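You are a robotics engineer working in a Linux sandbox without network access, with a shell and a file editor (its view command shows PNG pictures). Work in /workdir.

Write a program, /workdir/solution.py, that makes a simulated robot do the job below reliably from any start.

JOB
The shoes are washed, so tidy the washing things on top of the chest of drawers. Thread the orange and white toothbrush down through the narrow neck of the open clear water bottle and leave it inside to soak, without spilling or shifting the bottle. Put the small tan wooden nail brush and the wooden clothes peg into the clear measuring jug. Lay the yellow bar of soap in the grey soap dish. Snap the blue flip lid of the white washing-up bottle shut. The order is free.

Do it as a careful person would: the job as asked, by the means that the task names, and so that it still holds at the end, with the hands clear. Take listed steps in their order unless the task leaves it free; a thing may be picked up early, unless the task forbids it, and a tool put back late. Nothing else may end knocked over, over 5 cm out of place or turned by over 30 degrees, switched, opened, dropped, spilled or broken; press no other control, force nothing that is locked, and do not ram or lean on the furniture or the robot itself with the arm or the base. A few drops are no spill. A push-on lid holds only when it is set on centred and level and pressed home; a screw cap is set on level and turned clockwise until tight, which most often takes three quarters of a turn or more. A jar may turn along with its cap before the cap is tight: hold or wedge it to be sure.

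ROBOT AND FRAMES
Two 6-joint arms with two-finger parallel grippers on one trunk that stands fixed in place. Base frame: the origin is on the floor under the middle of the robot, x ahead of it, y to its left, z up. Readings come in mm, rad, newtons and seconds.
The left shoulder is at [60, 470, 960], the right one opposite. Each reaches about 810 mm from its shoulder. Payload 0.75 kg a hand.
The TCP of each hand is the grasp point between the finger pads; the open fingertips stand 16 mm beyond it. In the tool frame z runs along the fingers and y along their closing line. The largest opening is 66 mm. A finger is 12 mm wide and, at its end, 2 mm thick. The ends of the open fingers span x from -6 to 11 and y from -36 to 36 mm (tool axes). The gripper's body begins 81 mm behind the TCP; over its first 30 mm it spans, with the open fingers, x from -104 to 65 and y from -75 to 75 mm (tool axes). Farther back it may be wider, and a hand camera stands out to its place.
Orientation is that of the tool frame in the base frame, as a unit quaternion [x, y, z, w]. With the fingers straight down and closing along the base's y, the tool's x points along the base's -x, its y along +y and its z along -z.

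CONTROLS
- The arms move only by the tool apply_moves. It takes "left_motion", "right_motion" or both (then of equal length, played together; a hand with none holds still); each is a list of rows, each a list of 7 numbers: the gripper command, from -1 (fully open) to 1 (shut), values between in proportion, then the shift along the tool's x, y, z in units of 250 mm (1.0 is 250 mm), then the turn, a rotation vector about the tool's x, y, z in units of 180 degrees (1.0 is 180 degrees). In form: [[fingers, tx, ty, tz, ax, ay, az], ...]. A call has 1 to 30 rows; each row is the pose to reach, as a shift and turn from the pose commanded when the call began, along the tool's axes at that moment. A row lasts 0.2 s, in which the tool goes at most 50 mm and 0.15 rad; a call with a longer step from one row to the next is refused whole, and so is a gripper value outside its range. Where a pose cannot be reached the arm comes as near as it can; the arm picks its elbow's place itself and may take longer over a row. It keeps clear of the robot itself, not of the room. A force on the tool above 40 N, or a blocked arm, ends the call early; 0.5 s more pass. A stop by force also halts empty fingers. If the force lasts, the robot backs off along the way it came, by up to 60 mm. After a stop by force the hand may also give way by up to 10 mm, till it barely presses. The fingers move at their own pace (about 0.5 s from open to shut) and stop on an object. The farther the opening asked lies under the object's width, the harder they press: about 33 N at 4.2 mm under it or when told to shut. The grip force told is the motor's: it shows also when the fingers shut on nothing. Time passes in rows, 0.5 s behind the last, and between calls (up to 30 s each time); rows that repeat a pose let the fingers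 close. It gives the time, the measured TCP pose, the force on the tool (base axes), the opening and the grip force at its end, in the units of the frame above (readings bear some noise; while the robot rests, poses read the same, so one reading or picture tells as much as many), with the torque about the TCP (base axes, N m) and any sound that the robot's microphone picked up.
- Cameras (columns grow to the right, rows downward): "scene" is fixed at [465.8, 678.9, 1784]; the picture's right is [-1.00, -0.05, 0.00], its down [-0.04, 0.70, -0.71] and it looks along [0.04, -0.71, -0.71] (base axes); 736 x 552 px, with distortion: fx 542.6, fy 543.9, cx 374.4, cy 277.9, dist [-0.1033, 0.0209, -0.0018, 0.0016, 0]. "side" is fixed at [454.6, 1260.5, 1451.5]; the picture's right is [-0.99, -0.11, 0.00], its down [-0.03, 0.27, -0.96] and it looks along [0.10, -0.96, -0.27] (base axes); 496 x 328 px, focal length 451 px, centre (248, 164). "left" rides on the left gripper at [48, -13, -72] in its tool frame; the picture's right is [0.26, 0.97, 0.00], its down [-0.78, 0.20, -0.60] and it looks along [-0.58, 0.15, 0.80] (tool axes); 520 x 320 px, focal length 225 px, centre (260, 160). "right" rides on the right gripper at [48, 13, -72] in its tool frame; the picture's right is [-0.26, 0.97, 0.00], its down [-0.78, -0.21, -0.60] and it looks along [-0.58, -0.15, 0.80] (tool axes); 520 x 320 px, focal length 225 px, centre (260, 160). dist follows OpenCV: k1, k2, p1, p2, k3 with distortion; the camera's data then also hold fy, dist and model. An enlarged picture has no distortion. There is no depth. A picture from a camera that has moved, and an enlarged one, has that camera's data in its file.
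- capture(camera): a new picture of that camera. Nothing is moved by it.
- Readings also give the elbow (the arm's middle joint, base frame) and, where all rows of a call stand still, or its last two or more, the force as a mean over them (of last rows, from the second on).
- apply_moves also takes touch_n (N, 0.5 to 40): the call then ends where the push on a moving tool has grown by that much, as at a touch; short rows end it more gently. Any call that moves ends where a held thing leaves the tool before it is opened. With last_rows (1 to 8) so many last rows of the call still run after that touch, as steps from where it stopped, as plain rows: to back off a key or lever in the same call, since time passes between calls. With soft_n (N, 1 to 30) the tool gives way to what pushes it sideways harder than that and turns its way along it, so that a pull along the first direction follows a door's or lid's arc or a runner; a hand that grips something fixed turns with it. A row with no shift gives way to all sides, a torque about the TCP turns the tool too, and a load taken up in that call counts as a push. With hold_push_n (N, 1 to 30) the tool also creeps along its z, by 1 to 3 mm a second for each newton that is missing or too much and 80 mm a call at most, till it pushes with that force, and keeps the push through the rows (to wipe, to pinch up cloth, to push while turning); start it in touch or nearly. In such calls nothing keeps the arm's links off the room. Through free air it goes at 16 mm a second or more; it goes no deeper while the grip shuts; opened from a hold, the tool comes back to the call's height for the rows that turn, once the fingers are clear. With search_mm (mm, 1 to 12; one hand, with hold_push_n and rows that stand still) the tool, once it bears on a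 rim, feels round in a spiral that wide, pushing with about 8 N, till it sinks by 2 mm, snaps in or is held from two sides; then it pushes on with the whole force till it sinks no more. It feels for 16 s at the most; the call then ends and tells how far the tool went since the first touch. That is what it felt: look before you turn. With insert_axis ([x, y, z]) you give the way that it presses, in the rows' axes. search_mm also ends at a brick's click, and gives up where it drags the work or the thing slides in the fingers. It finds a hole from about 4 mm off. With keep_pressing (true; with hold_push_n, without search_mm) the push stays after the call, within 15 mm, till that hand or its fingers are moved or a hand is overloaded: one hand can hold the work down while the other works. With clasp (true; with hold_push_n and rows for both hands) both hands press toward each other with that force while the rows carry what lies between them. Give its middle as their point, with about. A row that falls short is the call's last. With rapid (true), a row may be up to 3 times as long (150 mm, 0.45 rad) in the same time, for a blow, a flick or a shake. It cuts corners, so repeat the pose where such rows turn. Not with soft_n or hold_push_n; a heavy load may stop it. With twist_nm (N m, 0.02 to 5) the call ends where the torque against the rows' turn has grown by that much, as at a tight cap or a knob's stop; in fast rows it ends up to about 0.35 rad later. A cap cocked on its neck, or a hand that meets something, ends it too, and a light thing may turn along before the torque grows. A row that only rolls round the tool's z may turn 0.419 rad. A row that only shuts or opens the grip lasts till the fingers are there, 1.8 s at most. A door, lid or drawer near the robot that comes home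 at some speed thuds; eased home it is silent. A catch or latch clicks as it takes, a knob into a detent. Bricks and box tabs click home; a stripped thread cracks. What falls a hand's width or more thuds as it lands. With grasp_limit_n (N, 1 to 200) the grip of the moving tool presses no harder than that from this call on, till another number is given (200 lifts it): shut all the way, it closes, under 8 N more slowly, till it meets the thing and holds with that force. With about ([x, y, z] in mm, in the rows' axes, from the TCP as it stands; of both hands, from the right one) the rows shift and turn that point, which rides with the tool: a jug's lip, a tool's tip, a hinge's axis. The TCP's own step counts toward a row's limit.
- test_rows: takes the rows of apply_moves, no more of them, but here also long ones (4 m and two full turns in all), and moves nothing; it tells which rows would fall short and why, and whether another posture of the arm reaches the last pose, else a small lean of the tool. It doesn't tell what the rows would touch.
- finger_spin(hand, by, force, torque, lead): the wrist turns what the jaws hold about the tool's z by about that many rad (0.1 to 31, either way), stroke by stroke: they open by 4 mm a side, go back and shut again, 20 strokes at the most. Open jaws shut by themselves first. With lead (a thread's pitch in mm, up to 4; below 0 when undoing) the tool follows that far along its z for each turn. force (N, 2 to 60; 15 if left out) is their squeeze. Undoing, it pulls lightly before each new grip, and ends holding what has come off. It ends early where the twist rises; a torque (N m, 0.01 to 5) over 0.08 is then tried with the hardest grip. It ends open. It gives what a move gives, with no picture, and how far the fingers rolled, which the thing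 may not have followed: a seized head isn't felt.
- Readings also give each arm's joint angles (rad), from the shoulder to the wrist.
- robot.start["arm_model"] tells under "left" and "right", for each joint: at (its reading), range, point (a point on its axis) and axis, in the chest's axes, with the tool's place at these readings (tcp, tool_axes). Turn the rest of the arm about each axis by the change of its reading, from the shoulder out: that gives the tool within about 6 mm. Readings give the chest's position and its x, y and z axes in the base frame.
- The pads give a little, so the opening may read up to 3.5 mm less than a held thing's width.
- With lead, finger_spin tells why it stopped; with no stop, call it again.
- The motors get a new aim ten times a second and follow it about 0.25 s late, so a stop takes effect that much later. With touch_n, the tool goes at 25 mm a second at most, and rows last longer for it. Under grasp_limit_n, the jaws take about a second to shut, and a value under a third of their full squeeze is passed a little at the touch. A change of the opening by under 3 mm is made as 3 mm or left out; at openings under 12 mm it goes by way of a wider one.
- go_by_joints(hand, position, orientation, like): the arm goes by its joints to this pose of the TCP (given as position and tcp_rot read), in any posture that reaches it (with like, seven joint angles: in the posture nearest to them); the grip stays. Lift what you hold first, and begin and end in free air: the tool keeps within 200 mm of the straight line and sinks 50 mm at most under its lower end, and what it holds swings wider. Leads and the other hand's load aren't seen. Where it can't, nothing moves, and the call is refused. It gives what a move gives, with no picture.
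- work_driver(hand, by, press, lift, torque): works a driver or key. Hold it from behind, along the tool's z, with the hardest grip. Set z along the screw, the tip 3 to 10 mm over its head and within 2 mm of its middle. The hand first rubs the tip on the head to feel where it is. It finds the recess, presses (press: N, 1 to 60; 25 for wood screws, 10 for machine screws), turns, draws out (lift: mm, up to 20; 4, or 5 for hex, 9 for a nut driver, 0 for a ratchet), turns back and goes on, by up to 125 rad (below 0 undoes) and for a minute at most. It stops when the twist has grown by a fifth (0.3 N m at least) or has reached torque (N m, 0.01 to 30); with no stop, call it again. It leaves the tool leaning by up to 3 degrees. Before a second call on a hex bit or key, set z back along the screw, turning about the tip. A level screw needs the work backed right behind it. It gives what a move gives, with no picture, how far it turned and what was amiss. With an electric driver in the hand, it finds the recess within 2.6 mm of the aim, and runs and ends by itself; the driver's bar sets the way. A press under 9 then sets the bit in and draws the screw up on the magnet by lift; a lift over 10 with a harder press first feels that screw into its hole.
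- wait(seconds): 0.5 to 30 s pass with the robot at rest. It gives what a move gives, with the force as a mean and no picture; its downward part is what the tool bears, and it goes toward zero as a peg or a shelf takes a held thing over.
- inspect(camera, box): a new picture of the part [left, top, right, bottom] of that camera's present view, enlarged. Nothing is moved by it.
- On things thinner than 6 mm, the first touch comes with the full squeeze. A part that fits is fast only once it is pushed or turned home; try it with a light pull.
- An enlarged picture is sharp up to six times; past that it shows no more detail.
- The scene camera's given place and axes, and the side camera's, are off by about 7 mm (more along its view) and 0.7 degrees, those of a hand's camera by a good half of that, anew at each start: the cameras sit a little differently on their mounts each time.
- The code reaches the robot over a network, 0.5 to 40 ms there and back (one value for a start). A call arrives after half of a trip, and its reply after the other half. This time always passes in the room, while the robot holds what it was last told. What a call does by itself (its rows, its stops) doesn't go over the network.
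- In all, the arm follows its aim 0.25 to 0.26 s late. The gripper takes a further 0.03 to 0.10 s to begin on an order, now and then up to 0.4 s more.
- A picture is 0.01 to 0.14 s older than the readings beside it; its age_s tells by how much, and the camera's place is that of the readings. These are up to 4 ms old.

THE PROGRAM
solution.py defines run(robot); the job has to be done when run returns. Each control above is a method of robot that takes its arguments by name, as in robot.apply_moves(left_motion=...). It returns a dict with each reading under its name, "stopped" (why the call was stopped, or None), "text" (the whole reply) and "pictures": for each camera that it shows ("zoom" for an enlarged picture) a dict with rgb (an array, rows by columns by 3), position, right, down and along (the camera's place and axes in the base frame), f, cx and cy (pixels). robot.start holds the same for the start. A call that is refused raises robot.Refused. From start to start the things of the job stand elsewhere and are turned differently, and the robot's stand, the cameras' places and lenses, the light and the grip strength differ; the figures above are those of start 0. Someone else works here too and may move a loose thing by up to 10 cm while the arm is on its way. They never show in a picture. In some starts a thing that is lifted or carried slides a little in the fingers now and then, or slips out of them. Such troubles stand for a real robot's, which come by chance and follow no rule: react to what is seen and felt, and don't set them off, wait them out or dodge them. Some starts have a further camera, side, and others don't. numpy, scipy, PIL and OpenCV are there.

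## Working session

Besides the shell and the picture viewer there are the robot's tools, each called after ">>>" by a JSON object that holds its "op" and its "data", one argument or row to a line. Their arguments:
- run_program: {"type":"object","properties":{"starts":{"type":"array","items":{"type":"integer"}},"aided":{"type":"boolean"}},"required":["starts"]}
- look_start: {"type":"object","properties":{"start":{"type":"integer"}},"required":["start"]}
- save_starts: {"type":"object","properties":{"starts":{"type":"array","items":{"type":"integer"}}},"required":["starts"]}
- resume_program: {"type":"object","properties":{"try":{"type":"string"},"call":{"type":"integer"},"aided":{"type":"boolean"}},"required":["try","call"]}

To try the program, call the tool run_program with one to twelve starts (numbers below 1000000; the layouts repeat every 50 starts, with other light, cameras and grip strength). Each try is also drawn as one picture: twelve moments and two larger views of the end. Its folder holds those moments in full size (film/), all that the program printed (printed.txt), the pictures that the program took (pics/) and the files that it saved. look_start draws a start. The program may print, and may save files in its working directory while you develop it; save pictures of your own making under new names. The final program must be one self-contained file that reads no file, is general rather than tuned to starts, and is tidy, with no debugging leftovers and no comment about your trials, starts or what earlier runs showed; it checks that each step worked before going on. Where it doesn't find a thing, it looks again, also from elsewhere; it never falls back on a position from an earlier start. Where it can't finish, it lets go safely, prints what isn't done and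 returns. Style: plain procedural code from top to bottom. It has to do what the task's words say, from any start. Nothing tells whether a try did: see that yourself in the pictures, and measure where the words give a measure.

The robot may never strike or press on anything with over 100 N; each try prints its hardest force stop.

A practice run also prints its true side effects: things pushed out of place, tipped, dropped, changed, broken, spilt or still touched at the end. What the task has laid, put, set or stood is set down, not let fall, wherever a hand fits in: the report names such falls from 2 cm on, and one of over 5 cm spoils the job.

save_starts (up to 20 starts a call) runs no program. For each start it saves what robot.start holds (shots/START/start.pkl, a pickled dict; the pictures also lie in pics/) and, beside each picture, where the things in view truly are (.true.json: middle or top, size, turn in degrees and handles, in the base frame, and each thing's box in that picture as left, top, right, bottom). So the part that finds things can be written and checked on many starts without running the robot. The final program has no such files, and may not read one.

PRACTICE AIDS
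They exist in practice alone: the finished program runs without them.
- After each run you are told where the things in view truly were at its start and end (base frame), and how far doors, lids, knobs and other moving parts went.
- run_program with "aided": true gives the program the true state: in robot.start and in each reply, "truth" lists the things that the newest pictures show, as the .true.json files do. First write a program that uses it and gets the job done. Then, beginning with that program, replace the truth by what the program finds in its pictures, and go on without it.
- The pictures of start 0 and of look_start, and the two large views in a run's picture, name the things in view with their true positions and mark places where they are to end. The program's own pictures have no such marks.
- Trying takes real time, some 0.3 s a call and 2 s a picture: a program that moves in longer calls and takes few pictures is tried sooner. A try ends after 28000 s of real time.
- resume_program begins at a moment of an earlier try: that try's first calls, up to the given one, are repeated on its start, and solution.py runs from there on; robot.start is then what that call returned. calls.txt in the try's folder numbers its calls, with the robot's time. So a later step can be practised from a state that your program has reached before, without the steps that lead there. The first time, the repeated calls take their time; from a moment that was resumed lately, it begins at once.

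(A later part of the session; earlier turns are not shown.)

View /workdir/v/end030.png

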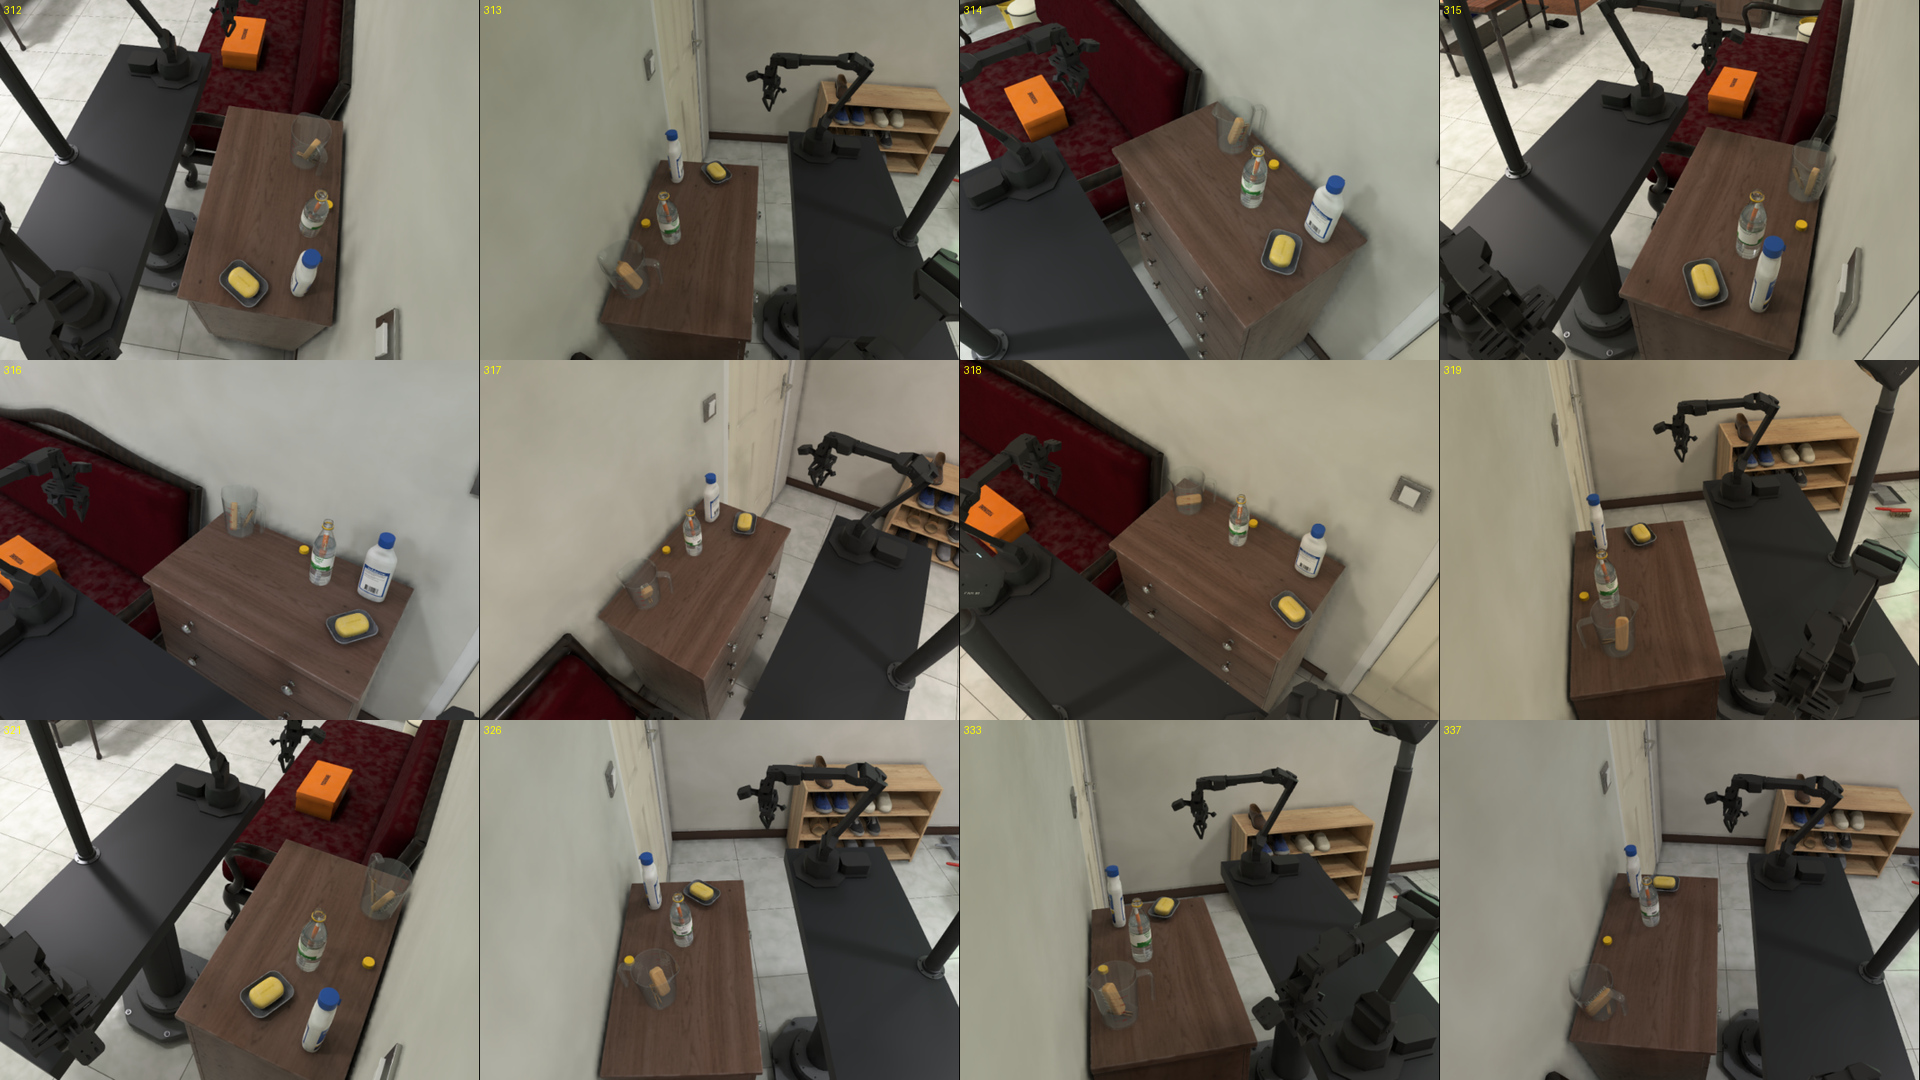

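View /workdir/runs/030_start317/film.png

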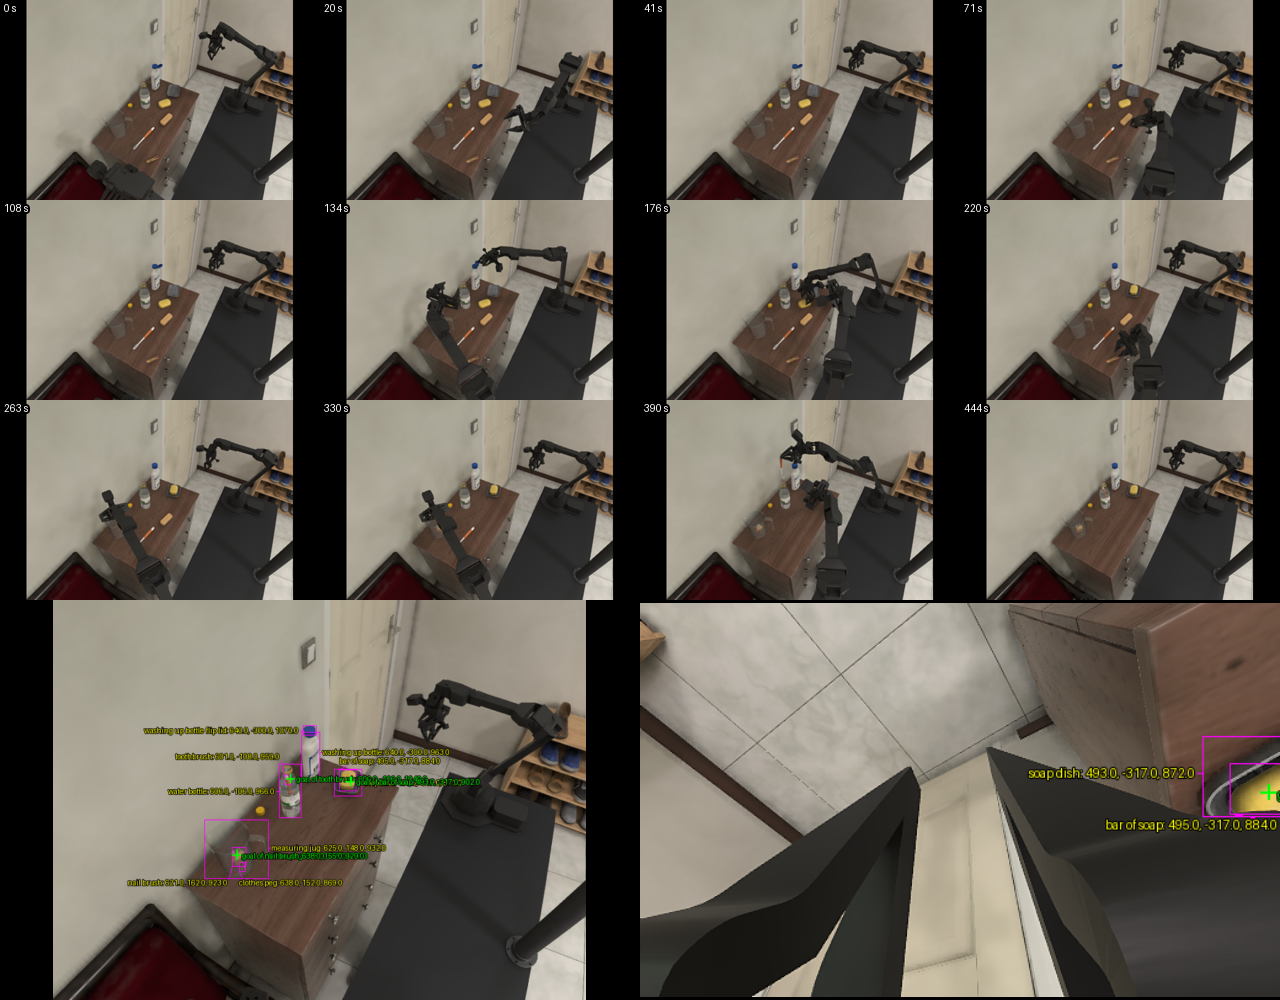

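View /workdir/v/end029.png

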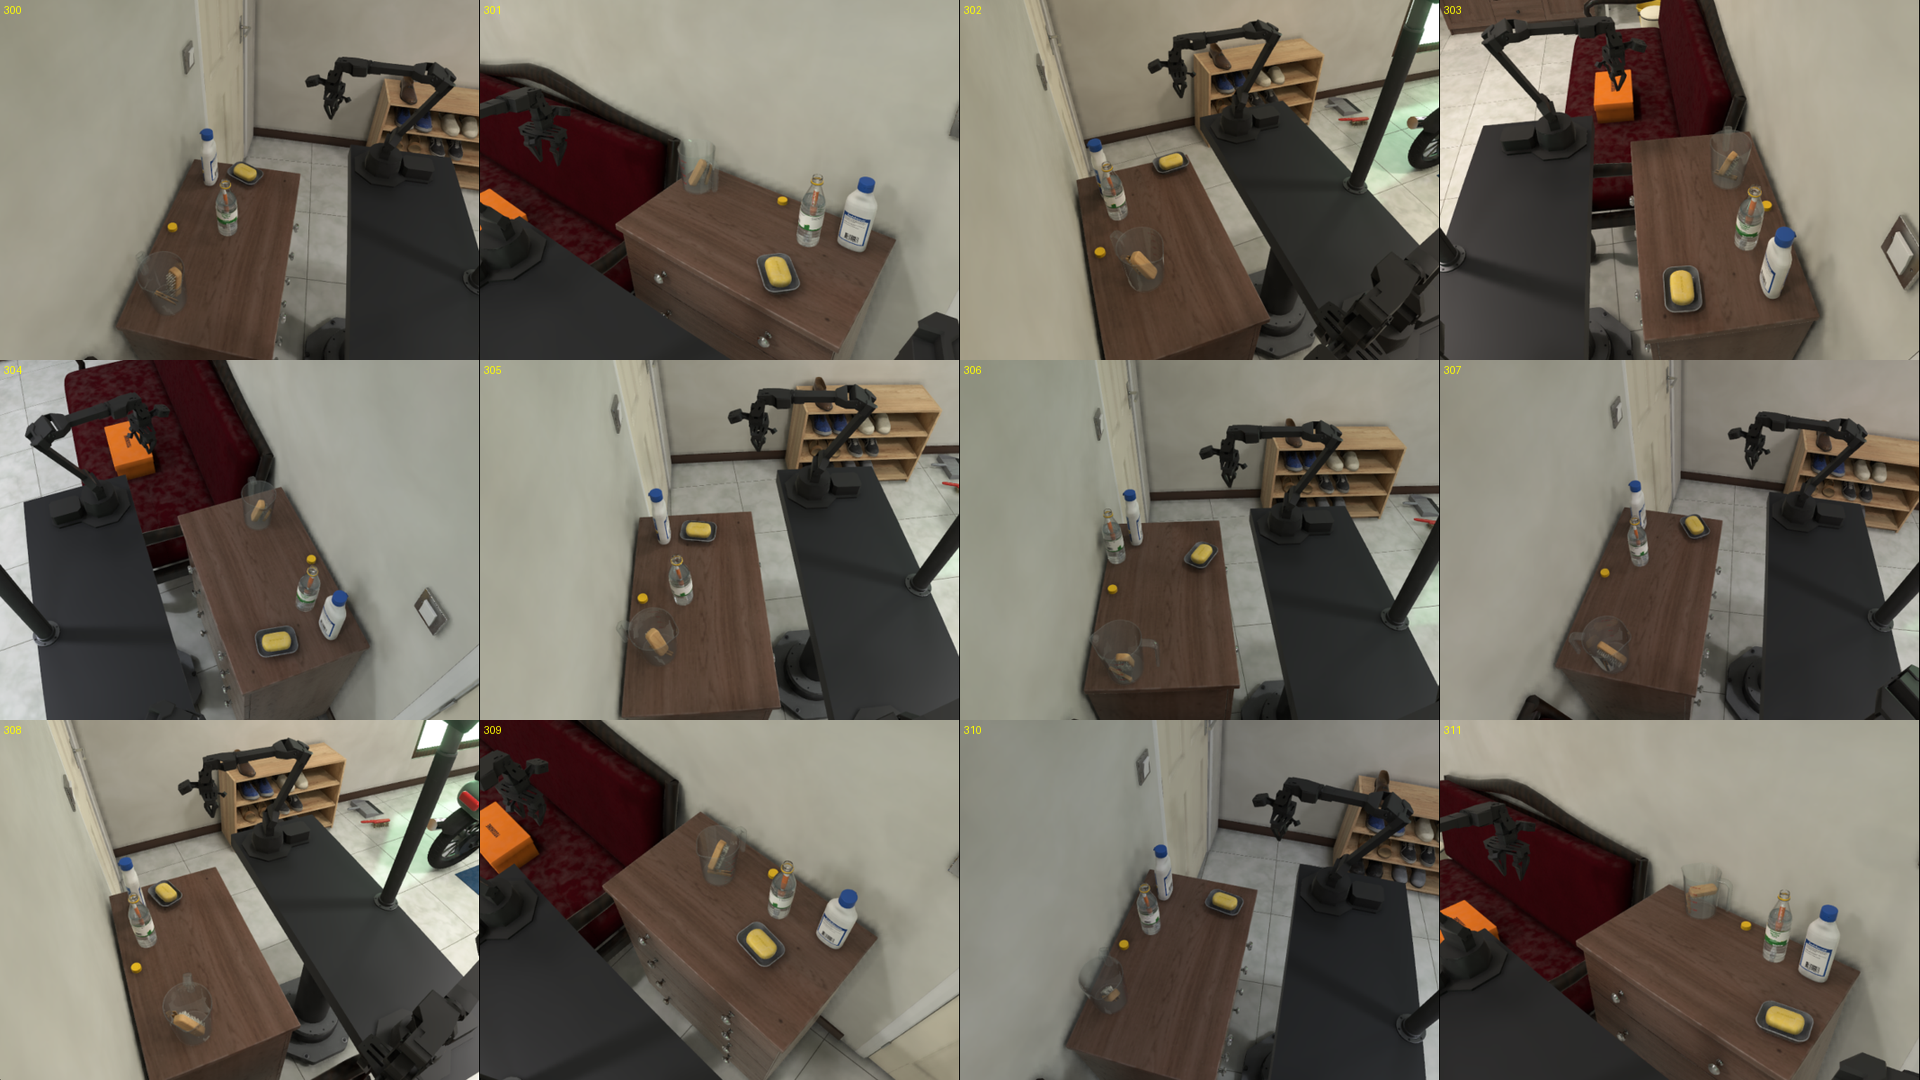

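>>> {"op": "run_program", "data": {
  "starts": [7340,7344,7347,7320,7322,7323,7324,7325,7327,7328,7329,7330]
}}

```text
start 7340: the program ran to its end; ended at 458 s after 258 calls; force stops 0; side effects: none; picture: runs/031_start7340/film.png
truly, at the start (base frame, mm): toothbrush middle [480.0, 73.0, 868.0], turned -90.0 degrees; water bottle middle [686.0, -139.0, 966.0], turned 106.0 degrees; clothes peg middle [508.0, 286.0, 865.0], turned 180.0 degrees; measuring jug middle [607.0, 69.0, 932.0], turned 91.0 degrees; nail brush middle [406.0, 23.0, 877.0], turned 82.0 degrees; washing up bottle flip lid middle [600.0, -300.0, 1074.0], turned to 150.0 degrees (shut 0.0, open 150.0); bar of soap middle [430.0, -168.0, 875.0], turned -86.0 degrees; soap dish middle [393.0, -339.0, 872.0], turned 43.0 degrees; washing up bottle middle [640.0, -300.0, 963.0], turned 90.0 degrees; light switch rocker middle [736.0, -480.0, 1243.0], turned to 7.0 degrees (shut -7.0, open 7.0)
truly, at the end (base frame, mm): toothbrush middle [684.0, -140.0, 959.0], turned -152.0 degrees; water bottle middle [686.0, -139.0, 966.0], turned 106.0 degrees; clothes peg middle [604.0, 56.0, 869.0], turned -20.0 degrees; measuring jug middle [607.0, 69.0, 932.0], turned 91.0 degrees; nail brush middle [609.0, 82.0, 913.0], turned 70.0 degrees; washing up bottle flip lid middle [640.0, -300.0, 1070.0], turned to -0.0 degrees (shut 0.0, open 150.0); bar of soap middle [392.0, -338.0, 884.0], turned -137.0 degrees; soap dish middle [393.0, -339.0, 872.0], turned 43.0 degrees
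truly, parts that move: washing up bottle flip lid turns from 0 (shut) to 150 (open) degrees: 150 at the start, -0 to 150 on the way, -0 at the end; light switch rocker turns from -7 (shut) to 7 (open) degrees: 7 at the start, 7 to 7 on the way, 7 at the end; top chest drawer slides from 0 (shut) to 313 (open) mm: 0 at the start, 0 to 0 on the way, 0 at the end; second chest drawer slides from 0 (shut) to 313 (open) mm: 0 at the start, 0 to 0 on the way, 0 at the end
All done.

start 7344: the program ran to its end; ended at 476 s after 256 calls; force stops 0; side effects: none; picture: runs/031_start7344/film.png
truly, at the start (base frame, mm): toothbrush middle [508.0, 161.0, 868.0], turned 103.0 degrees; water bottle middle [618.0, -45.0, 966.0], turned 93.0 degrees; clothes peg middle [390.0, 379.0, 865.0], turned -151.0 degrees; measuring jug middle [681.0, 196.0, 932.0], turned -95.0 degrees; nail brush middle [358.0, 143.0, 877.0], turned 3.0 degrees; washing up bottle flip lid middle [600.0, -200.0, 1074.0], turned to 150.0 degrees (shut 0.0, open 150.0); bar of soap middle [349.0, -23.0, 875.0], turned 74.0 degrees; soap dish middle [444.0, -242.0, 872.0], turned 114.0 degrees
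truly, at the end (base frame, mm): toothbrush middle [614.0, -46.0, 959.0], turned -166.0 degrees; water bottle middle [618.0, -45.0, 966.0], turned 93.0 degrees; clothes peg middle [685.0, 187.0, 869.0], turned 10.0 degrees; measuring jug middle [681.0, 195.0, 932.0], turned -95.0 degrees; nail brush middle [687.0, 212.0, 890.0], turned -67.0 degrees; washing up bottle flip lid middle [640.0, -200.0, 1070.0], turned to -0.0 degrees (shut 0.0, open 150.0); bar of soap middle [443.0, -244.0, 884.0], turned 114.0 degrees; soap dish middle [444.0, -242.0, 872.0], turned 114.0 degrees
truly, parts that move: washing up bottle flip lid turns from 0 (shut) to 150 (open) degrees: 150 at the start, -0 to 150 on the way, -0 at the end; light switch rocker turns from -7 (shut) to 7 (open) degrees: 7 at the start, 7 to 7 on the way, 7 at the end; top chest drawer slides from 0 (shut) to 313 (open) mm: 0 at the start, 0 to 0 on the way, 0 at the end; second chest drawer slides from 0 (shut) to 313 (open) mm: 0 at the start, 0 to 0 on the way, 0 at the end
The soap isn't where it was seen before.
All done.

start 7347: the program ran to its end; ended at 437 s after 255 calls; force stops 0; side effects: none; picture: runs/031_start7347/film.png
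truly, at the start (base frame, mm): toothbrush middle [385.0, -96.0, 868.0], turned -7.0 degrees; water bottle middle [631.0, -195.0, 966.0], turned -1.0 degrees; clothes peg middle [462.0, 209.0, 865.0], turned -119.0 degrees; measuring jug middle [587.0, 188.0, 932.0], turned 72.0 degrees; nail brush middle [345.0, 147.0, 877.0], turned 78.0 degrees; washing up bottle flip lid middle [600.0, -300.0, 1074.0], turned to 150.0 degrees (shut 0.0, open 150.0); bar of soap middle [489.0, -171.0, 875.0], turned -22.0 degrees; soap dish middle [467.0, -312.0, 872.0], turned -177.0 degrees; washing up bottle middle [640.0, -300.0, 963.0], turned 90.0 degrees; light switch rocker middle [736.0, -480.0, 1243.0], turned to 7.0 degrees (shut -7.0, open 7.0)
truly, at the end (base frame, mm): toothbrush middle [625.0, -194.0, 959.0], turned 169.0 degrees; water bottle middle [631.0, -195.0, 966.0], turned -1.0 degrees; clothes peg middle [605.0, 174.0, 869.0], turned 86.0 degrees; measuring jug middle [587.0, 188.0, 932.0], turned 72.0 degrees; nail brush middle [585.0, 197.0, 909.0], turned -150.0 degrees; washing up bottle flip lid middle [640.0, -300.0, 1070.0], turned to -0.0 degrees (shut 0.0, open 150.0); bar of soap middle [468.0, -312.0, 884.0], turned 3.0 degrees; soap dish middle [467.0, -312.0, 872.0], turned -177.0 degrees
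truly, parts that move: washing up bottle flip lid turns from 0 (shut) to 150 (open) degrees: 150 at the start, -0 to 150 on the way, -0 at the end; light switch rocker turns from -7 (shut) to 7 (open) degrees: 7 at the start, 7 to 7 on the way, 7 at the end; top chest drawer slides from 0 (shut) to 313 (open) mm: 0 at the start, 0 to 0 on the way, 0 at the end; second chest drawer slides from 0 (shut) to 313 (open) mm: 0 at the start, 0 to 0 on the way, 0 at the end
All done.

start 7320: the program ran to its end; ended at 421 s after 272 calls; force stops 0; side effects: none; picture: runs/031_start7320/film.png
truly, at the start (base frame, mm): toothbrush middle [403.0, -26.0, 868.0], turned -9.0 degrees; water bottle middle [588.0, 18.0, 966.0], turned -5.0 degrees; clothes peg middle [455.0, 195.0, 865.0], turned 131.0 degrees; measuring jug middle [630.0, 225.0, 932.0], turned 68.0 degrees; nail brush middle [354.0, 95.0, 877.0], turned -31.0 degrees; washing up bottle flip lid middle [600.0, -300.0, 1074.0], turned to 150.0 degrees (shut 0.0, open 150.0); bar of soap middle [355.0, -173.0, 875.0], turned 93.0 degrees; soap dish middle [519.0, -250.0, 872.0], turned 136.0 degrees; washing up bottle middle [640.0, -300.0, 963.0], turned 90.0 degrees; light switch rocker middle [736.0, -480.0, 1243.0], turned to 7.0 degrees (shut -7.0, open 7.0)
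truly, at the end (base frame, mm): toothbrush middle [585.0, 22.0, 959.0], turned 132.0 degrees; water bottle middle [588.0, 18.0, 966.0], turned -5.0 degrees; clothes peg middle [570.0, 140.0, 870.0], turned -172.0 degrees; measuring jug middle [577.0, 168.0, 932.0], turned 74.0 degrees; nail brush middle [557.0, 160.0, 909.0], turned 66.0 degrees; washing up bottle flip lid middle [640.0, -300.0, 1070.0], turned to -0.0 degrees (shut 0.0, open 150.0); bar of soap middle [519.0, -250.0, 884.0], turned 136.0 degrees; soap dish middle [519.0, -250.0, 872.0], turned 136.0 degrees
truly, parts that move: washing up bottle flip lid turns from 0 (shut) to 150 (open) degrees: 150 at the start, -0 to 150 on the way, -0 at the end; light switch rocker turns from -7 (shut) to 7 (open) degrees: 7 at the start, 7 to 7 on the way, 7 at the end; top chest drawer slides from 0 (shut) to 313 (open) mm: 0 at the start, 0 to 0 on the way, 0 at the end; second chest drawer slides from 0 (shut) to 313 (open) mm: 0 at the start, 0 to 0 on the way, 0 at the end
All done.

start 7322: the program ran to its end; ended at 483 s after 251 calls; force stops 0; side effects: none; picture: runs/031_start7322/film.png
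truly, at the start (base frame, mm): toothbrush middle [529.0, -145.0, 868.0], turned 81.0 degrees; water bottle middle [699.0, -238.0, 966.0], turned -172.0 degrees; clothes peg middle [374.0, 74.0, 865.0], turned -68.0 degrees; measuring jug middle [621.0, 78.0, 932.0], turned 18.0 degrees; nail brush middle [362.0, -137.0, 877.0], turned 55.0 degrees; washing up bottle flip lid middle [600.0, -400.0, 1074.0], turned to 150.0 degrees (shut 0.0, open 150.0); bar of soap middle [436.0, -284.0, 875.0], turned -4.0 degrees; soap dish middle [386.0, -394.0, 872.0], turned 3.0 degrees; washing up bottle middle [640.0, -400.0, 963.0], turned 90.0 degrees
truly, at the end (base frame, mm): toothbrush middle [693.0, -238.0, 959.0], turned -178.0 degrees; water bottle middle [699.0, -238.0, 966.0], turned -172.0 degrees; clothes peg middle [619.0, 93.0, 870.0], turned 154.0 degrees; measuring jug middle [622.0, 75.0, 932.0], turned 19.0 degrees; nail brush middle [609.0, 73.0, 890.0], turned 174.0 degrees; washing up bottle flip lid middle [640.0, -400.0, 1070.0], turned to -0.0 degrees (shut 0.0, open 150.0); bar of soap middle [384.0, -396.0, 884.0], turned 3.0 degrees; soap dish middle [386.0, -394.0, 872.0], turned 3.0 degrees; washing up bottle middle [640.0, -400.0, 963.0], turned 90.0 degrees
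truly, parts that move: washing up bottle flip lid turns from 0 (shut) to 150 (open) degrees: 150 at the start, -0 to 150 on the way, -0 at the end; light switch rocker turns from -7 (shut) to 7 (open) degrees: 7 at the start, 7 to 7 on the way, 7 at the end; top chest drawer slides from 0 (shut) to 313 (open) mm: 0 at the start, 0 to 0 on the way, 0 at the end; second chest drawer slides from 0 (shut) to 313 (open) mm: 0 at the start, 0 to 0 on the way, 0 at the end
All done.

start 7323: the program ran to its end; ended at 445 s after 266 calls; force stops 0; side effects: none; picture: runs/031_start7323/film.png
truly, at the start (base frame, mm): toothbrush middle [437.0, -4.0, 868.0], turned 70.0 degrees; water bottle middle [702.0, -162.0, 966.0], turned -15.0 degrees; clothes peg middle [448.0, 135.0, 865.0], turned -149.0 degrees; measuring jug middle [654.0, 149.0, 932.0], turned 126.0 degrees; nail brush middle [354.0, 172.0, 877.0], turned 113.0 degrees; washing up bottle flip lid middle [600.0, -300.0, 1074.0], turned to 150.0 degrees (shut 0.0, open 150.0); bar of soap middle [359.0, -148.0, 875.0], turned 7.0 degrees; soap dish middle [403.0, -317.0, 872.0], turned -54.0 degrees; washing up bottle middle [640.0, -300.0, 963.0], turned 90.0 degrees; light switch rocker middle [736.0, -480.0, 1243.0], turned to 7.0 degrees (shut -7.0, open 7.0)
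truly, at the end (base frame, mm): toothbrush middle [697.0, -160.0, 959.0], turned 166.0 degrees; water bottle middle [702.0, -162.0, 966.0], turned -15.0 degrees; clothes peg middle [651.0, 127.0, 870.0], turned -33.0 degrees; measuring jug middle [655.0, 152.0, 932.0], turned 127.0 degrees; nail brush middle [669.0, 160.0, 910.0], turned -163.0 degrees; washing up bottle flip lid middle [640.0, -300.0, 1070.0], turned to -0.0 degrees (shut 0.0, open 150.0); bar of soap middle [404.0, -317.0, 884.0], turned -54.0 degrees; soap dish middle [403.0, -317.0, 872.0], turned -54.0 degrees
truly, parts that move: washing up bottle flip lid turns from 0 (shut) to 150 (open) degrees: 150 at the start, -0 to 150 on the way, -0 at the end; light switch rocker turns from -7 (shut) to 7 (open) degrees: 7 at the start, 7 to 7 on the way, 7 at the end; top chest drawer slides from 0 (shut) to 313 (open) mm: 0 at the start, 0 to 0 on the way, 0 at the end; second chest drawer slides from 0 (shut) to 313 (open) mm: 0 at the start, 0 to 0 on the way, 0 at the end
All done.

start 7324: the program ran to its end; ended at 402 s after 244 calls; force stops 4, the hardest at 40 N; side effects: none; picture: runs/031_start7324/film.png
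truly, at the start (base frame, mm): toothbrush middle [526.0, -160.0, 868.0], turned 105.0 degrees; water bottle middle [704.0, -291.0, 966.0], turned 92.0 degrees; clothes peg middle [469.0, 101.0, 865.0], turned 99.0 degrees; measuring jug middle [575.0, 93.0, 932.0], turned 84.0 degrees; nail brush middle [398.0, -83.0, 877.0], turned 10.0 degrees; washing up bottle flip lid middle [600.0, -400.0, 1074.0], turned to 150.0 degrees (shut 0.0, open 150.0); bar of soap middle [444.0, -233.0, 875.0], turned -85.0 degrees; soap dish middle [379.0, -419.0, 872.0], turned -140.0 degrees; washing up bottle middle [640.0, -400.0, 963.0], turned 90.0 degrees
truly, at the end (base frame, mm): toothbrush middle [701.0, -291.0, 959.0], turned -177.0 degrees; water bottle middle [704.0, -291.0, 966.0], turned 92.0 degrees; clothes peg middle [587.0, 64.0, 891.0], turned -66.0 degrees; measuring jug middle [575.0, 93.0, 932.0], turned 84.0 degrees; nail brush middle [577.0, 83.0, 902.0], turned 134.0 degrees; washing up bottle flip lid middle [640.0, -400.0, 1070.0], turned to -0.0 degrees (shut 0.0, open 150.0); bar of soap middle [378.0, -419.0, 884.0], turned -140.0 degrees; soap dish middle [379.0, -419.0, 872.0], turned -140.0 degrees; washing up bottle middle [640.0, -400.0, 963.0], turned 90.0 degrees
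truly, parts that move: washing up bottle flip lid turns from 0 (shut) to 150 (open) degrees: 150 at the start, -0 to 150 on the way, -0 at the end; light switch rocker turns from -7 (shut) to 7 (open) degrees: 7 at the start, 7 to 7 on the way, 7 at the end; top chest drawer slides from 0 (shut) to 313 (open) mm: 0 at the start, 0 to 0 on the way, 0 at the end; second chest drawer slides from 0 (shut) to 313 (open) mm: 0 at the start, 0 to 0 on the way, 0 at the end
All done.

start 7325: the program ran to its end; ended at 496 s after 283 calls; force stops 0; side effects: none; picture: runs/031_start7325/film.png
truly, at the start (base frame, mm): toothbrush middle [481.0, 4.0, 868.0], turned -106.0 degrees; water bottle middle [582.0, -77.0, 966.0], turned -40.0 degrees; clothes peg middle [506.0, 223.0, 865.0], turned -59.0 degrees; measuring jug middle [628.0, 105.0, 932.0], turned 72.0 degrees; nail brush middle [381.0, 87.0, 877.0], turned -14.0 degrees; washing up bottle flip lid middle [600.0, -300.0, 1074.0], turned to 150.0 degrees (shut 0.0, open 150.0); bar of soap middle [370.0, -122.0, 875.0], turned 48.0 degrees; soap dish middle [441.0, -320.0, 872.0], turned 49.0 degrees; washing up bottle middle [640.0, -300.0, 963.0], turned 90.0 degrees; light switch rocker middle [736.0, -480.0, 1243.0], turned to 7.0 degrees (shut -7.0, open 7.0)
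truly, at the end (base frame, mm): toothbrush middle [580.0, -80.0, 959.0], turned -118.0 degrees; water bottle middle [582.0, -77.0, 966.0], turned -40.0 degrees; clothes peg middle [599.0, 77.0, 898.0], turned 44.0 degrees; measuring jug middle [629.0, 105.0, 932.0], turned 72.0 degrees; nail brush middle [639.0, 94.0, 908.0], turned 126.0 degrees; washing up bottle flip lid middle [640.0, -300.0, 1070.0], turned to -0.0 degrees (shut 0.0, open 150.0); bar of soap middle [439.0, -319.0, 884.0], turned 51.0 degrees; soap dish middle [441.0, -320.0, 872.0], turned 50.0 degrees
truly, parts that move: washing up bottle flip lid turns from 0 (shut) to 150 (open) degrees: 150 at the start, -0 to 150 on the way, -0 at the end; light switch rocker turns from -7 (shut) to 7 (open) degrees: 7 at the start, 7 to 7 on the way, 7 at the end; top chest drawer slides from 0 (shut) to 313 (open) mm: 0 at the start, 0 to 0 on the way, 0 at the end; second chest drawer slides from 0 (shut) to 313 (open) mm: 0 at the start, 0 to 0 on the way, 0 at the end
All done.

start 7327: the program ran to its end; ended at 495 s after 316 calls; force stops 0; side effects: none; picture: runs/031_start7327/film.png
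truly, at the start (base frame, mm): toothbrush middle [439.0, 65.0, 868.0], turned 159.0 degrees; water bottle middle [604.0, 122.0, 966.0], turned -118.0 degrees; clothes peg middle [381.0, 362.0, 865.0], turned -12.0 degrees; measuring jug middle [572.0, 321.0, 932.0], turned 114.0 degrees; nail brush middle [432.0, 145.0, 877.0], turned 178.0 degrees; washing up bottle flip lid middle [600.0, -200.0, 1074.0], turned to 150.0 degrees (shut 0.0, open 150.0); bar of soap middle [372.0, -165.0, 875.0], turned -142.0 degrees; soap dish middle [520.0, -212.0, 872.0], turned 119.0 degrees
truly, at the end (base frame, mm): toothbrush middle [599.0, 122.0, 959.0], turned -171.0 degrees; water bottle middle [604.0, 122.0, 966.0], turned -118.0 degrees; clothes peg middle [589.0, 316.0, 869.0], turned -82.0 degrees; measuring jug middle [571.0, 321.0, 932.0], turned 114.0 degrees; nail brush middle [564.0, 311.0, 909.0], turned -2.0 degrees; washing up bottle flip lid middle [640.0, -200.0, 1070.0], turned to -0.0 degrees (shut 0.0, open 150.0); bar of soap middle [517.0, -212.0, 884.0], turned -61.0 degrees; soap dish middle [518.0, -213.0, 872.0], turned 120.0 degrees
truly, parts that move: washing up bottle flip lid turns from 0 (shut) to 150 (open) degrees: 150 at the start, -0 to 150 on the way, -0 at the end; light switch rocker turns from -7 (shut) to 7 (open) degrees: 7 at the start, 7 to 7 on the way, 7 at the end; top chest drawer slides from 0 (shut) to 313 (open) mm: 0 at the start, 0 to 0 on the way, 0 at the end; second chest drawer slides from 0 (shut) to 313 (open) mm: 0 at the start, 0 to 0 on the way, 0 at the end
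All done.

start 7328: the program ran to its end; ended at 493 s after 273 calls; force stops 0; side effects: none; picture: runs/031_start7328/film.png
truly, at the start (base frame, mm): toothbrush middle [424.0, -45.0, 868.0], turned -31.0 degrees; water bottle middle [573.0, -58.0, 966.0], turned -85.0 degrees; clothes peg middle [508.0, 81.0, 865.0], turned 99.0 degrees; measuring jug middle [641.0, 172.0, 932.0], turned 164.0 degrees; nail brush middle [371.0, 74.0, 877.0], turned 75.0 degrees; washing up bottle flip lid middle [600.0, -350.0, 1074.0], turned to 150.0 degrees (shut 0.0, open 150.0); bar of soap middle [377.0, -183.0, 875.0], turned 72.0 degrees; soap dish middle [476.0, -383.0, 872.0], turned 37.0 degrees; washing up bottle middle [640.0, -350.0, 963.0], turned 90.0 degrees; light switch rocker middle [736.0, -530.0, 1243.0], turned to 7.0 degrees (shut -7.0, open 7.0)
truly, at the end (base frame, mm): toothbrush middle [571.0, -62.0, 959.0], turned -125.0 degrees; water bottle middle [573.0, -58.0, 966.0], turned -85.0 degrees; clothes peg middle [661.0, 187.0, 870.0], turned 160.0 degrees; measuring jug middle [641.0, 172.0, 932.0], turned 163.0 degrees; nail brush middle [656.0, 180.0, 907.0], turned 44.0 degrees; washing up bottle flip lid middle [640.0, -350.0, 1070.0], turned to -0.0 degrees (shut 0.0, open 150.0); bar of soap middle [475.0, -383.0, 884.0], turned 38.0 degrees; soap dish middle [476.0, -383.0, 872.0], turned 38.0 degrees
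truly, parts that move: washing up bottle flip lid turns from 0 (shut) to 150 (open) degrees: 150 at the start, -0 to 150 on the way, -0 at the end; light switch rocker turns from -7 (shut) to 7 (open) degrees: 7 at the start, 7 to 7 on the way, 7 at the end; top chest drawer slides from 0 (shut) to 313 (open) mm: 0 at the start, 0 to 0 on the way, 0 at the end; second chest drawer slides from 0 (shut) to 313 (open) mm: 0 at the start, 0 to 0 on the way, 0 at the end
All done.

start 7329: the program ran to its end; ended at 556 s after 405 calls; force stops 0; side effects: none; picture: runs/031_start7329/film.png
truly, at the start (base frame, mm): toothbrush middle [489.0, 181.0, 868.0], turned -101.0 degrees; water bottle middle [662.0, 115.0, 966.0], turned -9.0 degrees; clothes peg middle [472.0, 357.0, 865.0], turned -56.0 degrees; measuring jug middle [648.0, 286.0, 932.0], turned -5.0 degrees; nail brush middle [360.0, 223.0, 877.0], turned 36.0 degrees; washing up bottle flip lid middle [600.0, -200.0, 1074.0], turned to 150.0 degrees (shut 0.0, open 150.0); bar of soap middle [364.0, -7.0, 875.0], turned 54.0 degrees; soap dish middle [441.0, -212.0, 872.0], turned -96.0 degrees
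truly, at the end (base frame, mm): toothbrush middle [659.0, 116.0, 959.0], turned -178.0 degrees; water bottle middle [663.0, 115.0, 966.0], turned -9.0 degrees; clothes peg middle [661.0, 281.0, 898.0], turned -165.0 degrees; measuring jug middle [647.0, 285.0, 932.0], turned -5.0 degrees; nail brush middle [625.0, 287.0, 909.0], turned 38.0 degrees; washing up bottle flip lid middle [640.0, -200.0, 1070.0], turned to -0.0 degrees (shut 0.0, open 150.0); bar of soap middle [440.0, -213.0, 884.0], turned 84.0 degrees; soap dish middle [441.0, -212.0, 872.0], turned -96.0 degrees
truly, parts that move: washing up bottle flip lid turns from 0 (shut) to 150 (open) degrees: 150 at the start, -0 to 150 on the way, -0 at the end; light switch rocker turns from -7 (shut) to 7 (open) degrees: 7 at the start, 7 to 7 on the way, 7 at the end; top chest drawer slides from 0 (shut) to 313 (open) mm: 0 at the start, 0 to 0 on the way, 0 at the end; second chest drawer slides from 0 (shut) to 313 (open) mm: 0 at the start, 0 to 0 on the way, 0 at the end
All done.

start 7330: the program ran to its end; ended at 547 s after 291 calls; force stops 0; side effects: none; picture: runs/031_start7330/film.png
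truly, at the start (base frame, mm): toothbrush middle [566.0, -100.0, 868.0], turned -153.0 degrees; water bottle middle [638.0, -282.0, 966.0], turned -40.0 degrees; clothes peg middle [446.0, 139.0, 865.0], turned 74.0 degrees; measuring jug middle [645.0, 113.0, 932.0], turned -111.0 degrees; nail brush middle [394.0, -48.0, 877.0], turned 172.0 degrees; washing up bottle flip lid middle [600.0, -400.0, 1074.0], turned to 150.0 degrees (shut 0.0, open 150.0); bar of soap middle [370.0, -132.0, 875.0], turned -11.0 degrees; soap dish middle [410.0, -430.0, 872.0], turned 150.0 degrees; washing up bottle middle [640.0, -400.0, 963.0], turned 90.0 degrees
truly, at the end (base frame, mm): toothbrush middle [632.0, -279.0, 959.0], turned 151.0 degrees; water bottle middle [638.0, -282.0, 966.0], turned -40.0 degrees; clothes peg middle [659.0, 148.0, 869.0], turned -21.0 degrees; measuring jug middle [644.0, 112.0, 932.0], turned -111.0 degrees; nail brush middle [652.0, 112.0, 909.0], turned -90.0 degrees; washing up bottle flip lid middle [640.0, -400.0, 1070.0], turned to -0.0 degrees (shut 0.0, open 150.0); bar of soap middle [410.0, -430.0, 884.0], turned -30.0 degrees; soap dish middle [410.0, -430.0, 872.0], turned 150.0 degrees
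truly, parts that move: washing up bottle flip lid turns from 0 (shut) to 150 (open) degrees: 150 at the start, -0 to 150 on the way, -0 at the end; light switch rocker turns from -7 (shut) to 7 (open) degrees: 7 at the start, 7 to 7 on the way, 7 at the end; top chest drawer slides from 0 (shut) to 313 (open) mm: 0 at the start, 0 to 0 on the way, 0 at the end; second chest drawer slides from 0 (shut) to 313 (open) mm: 0 at the start, 0 to 0 on the way, 0 at the end
The soap isn't where it was seen before.
All done.
```

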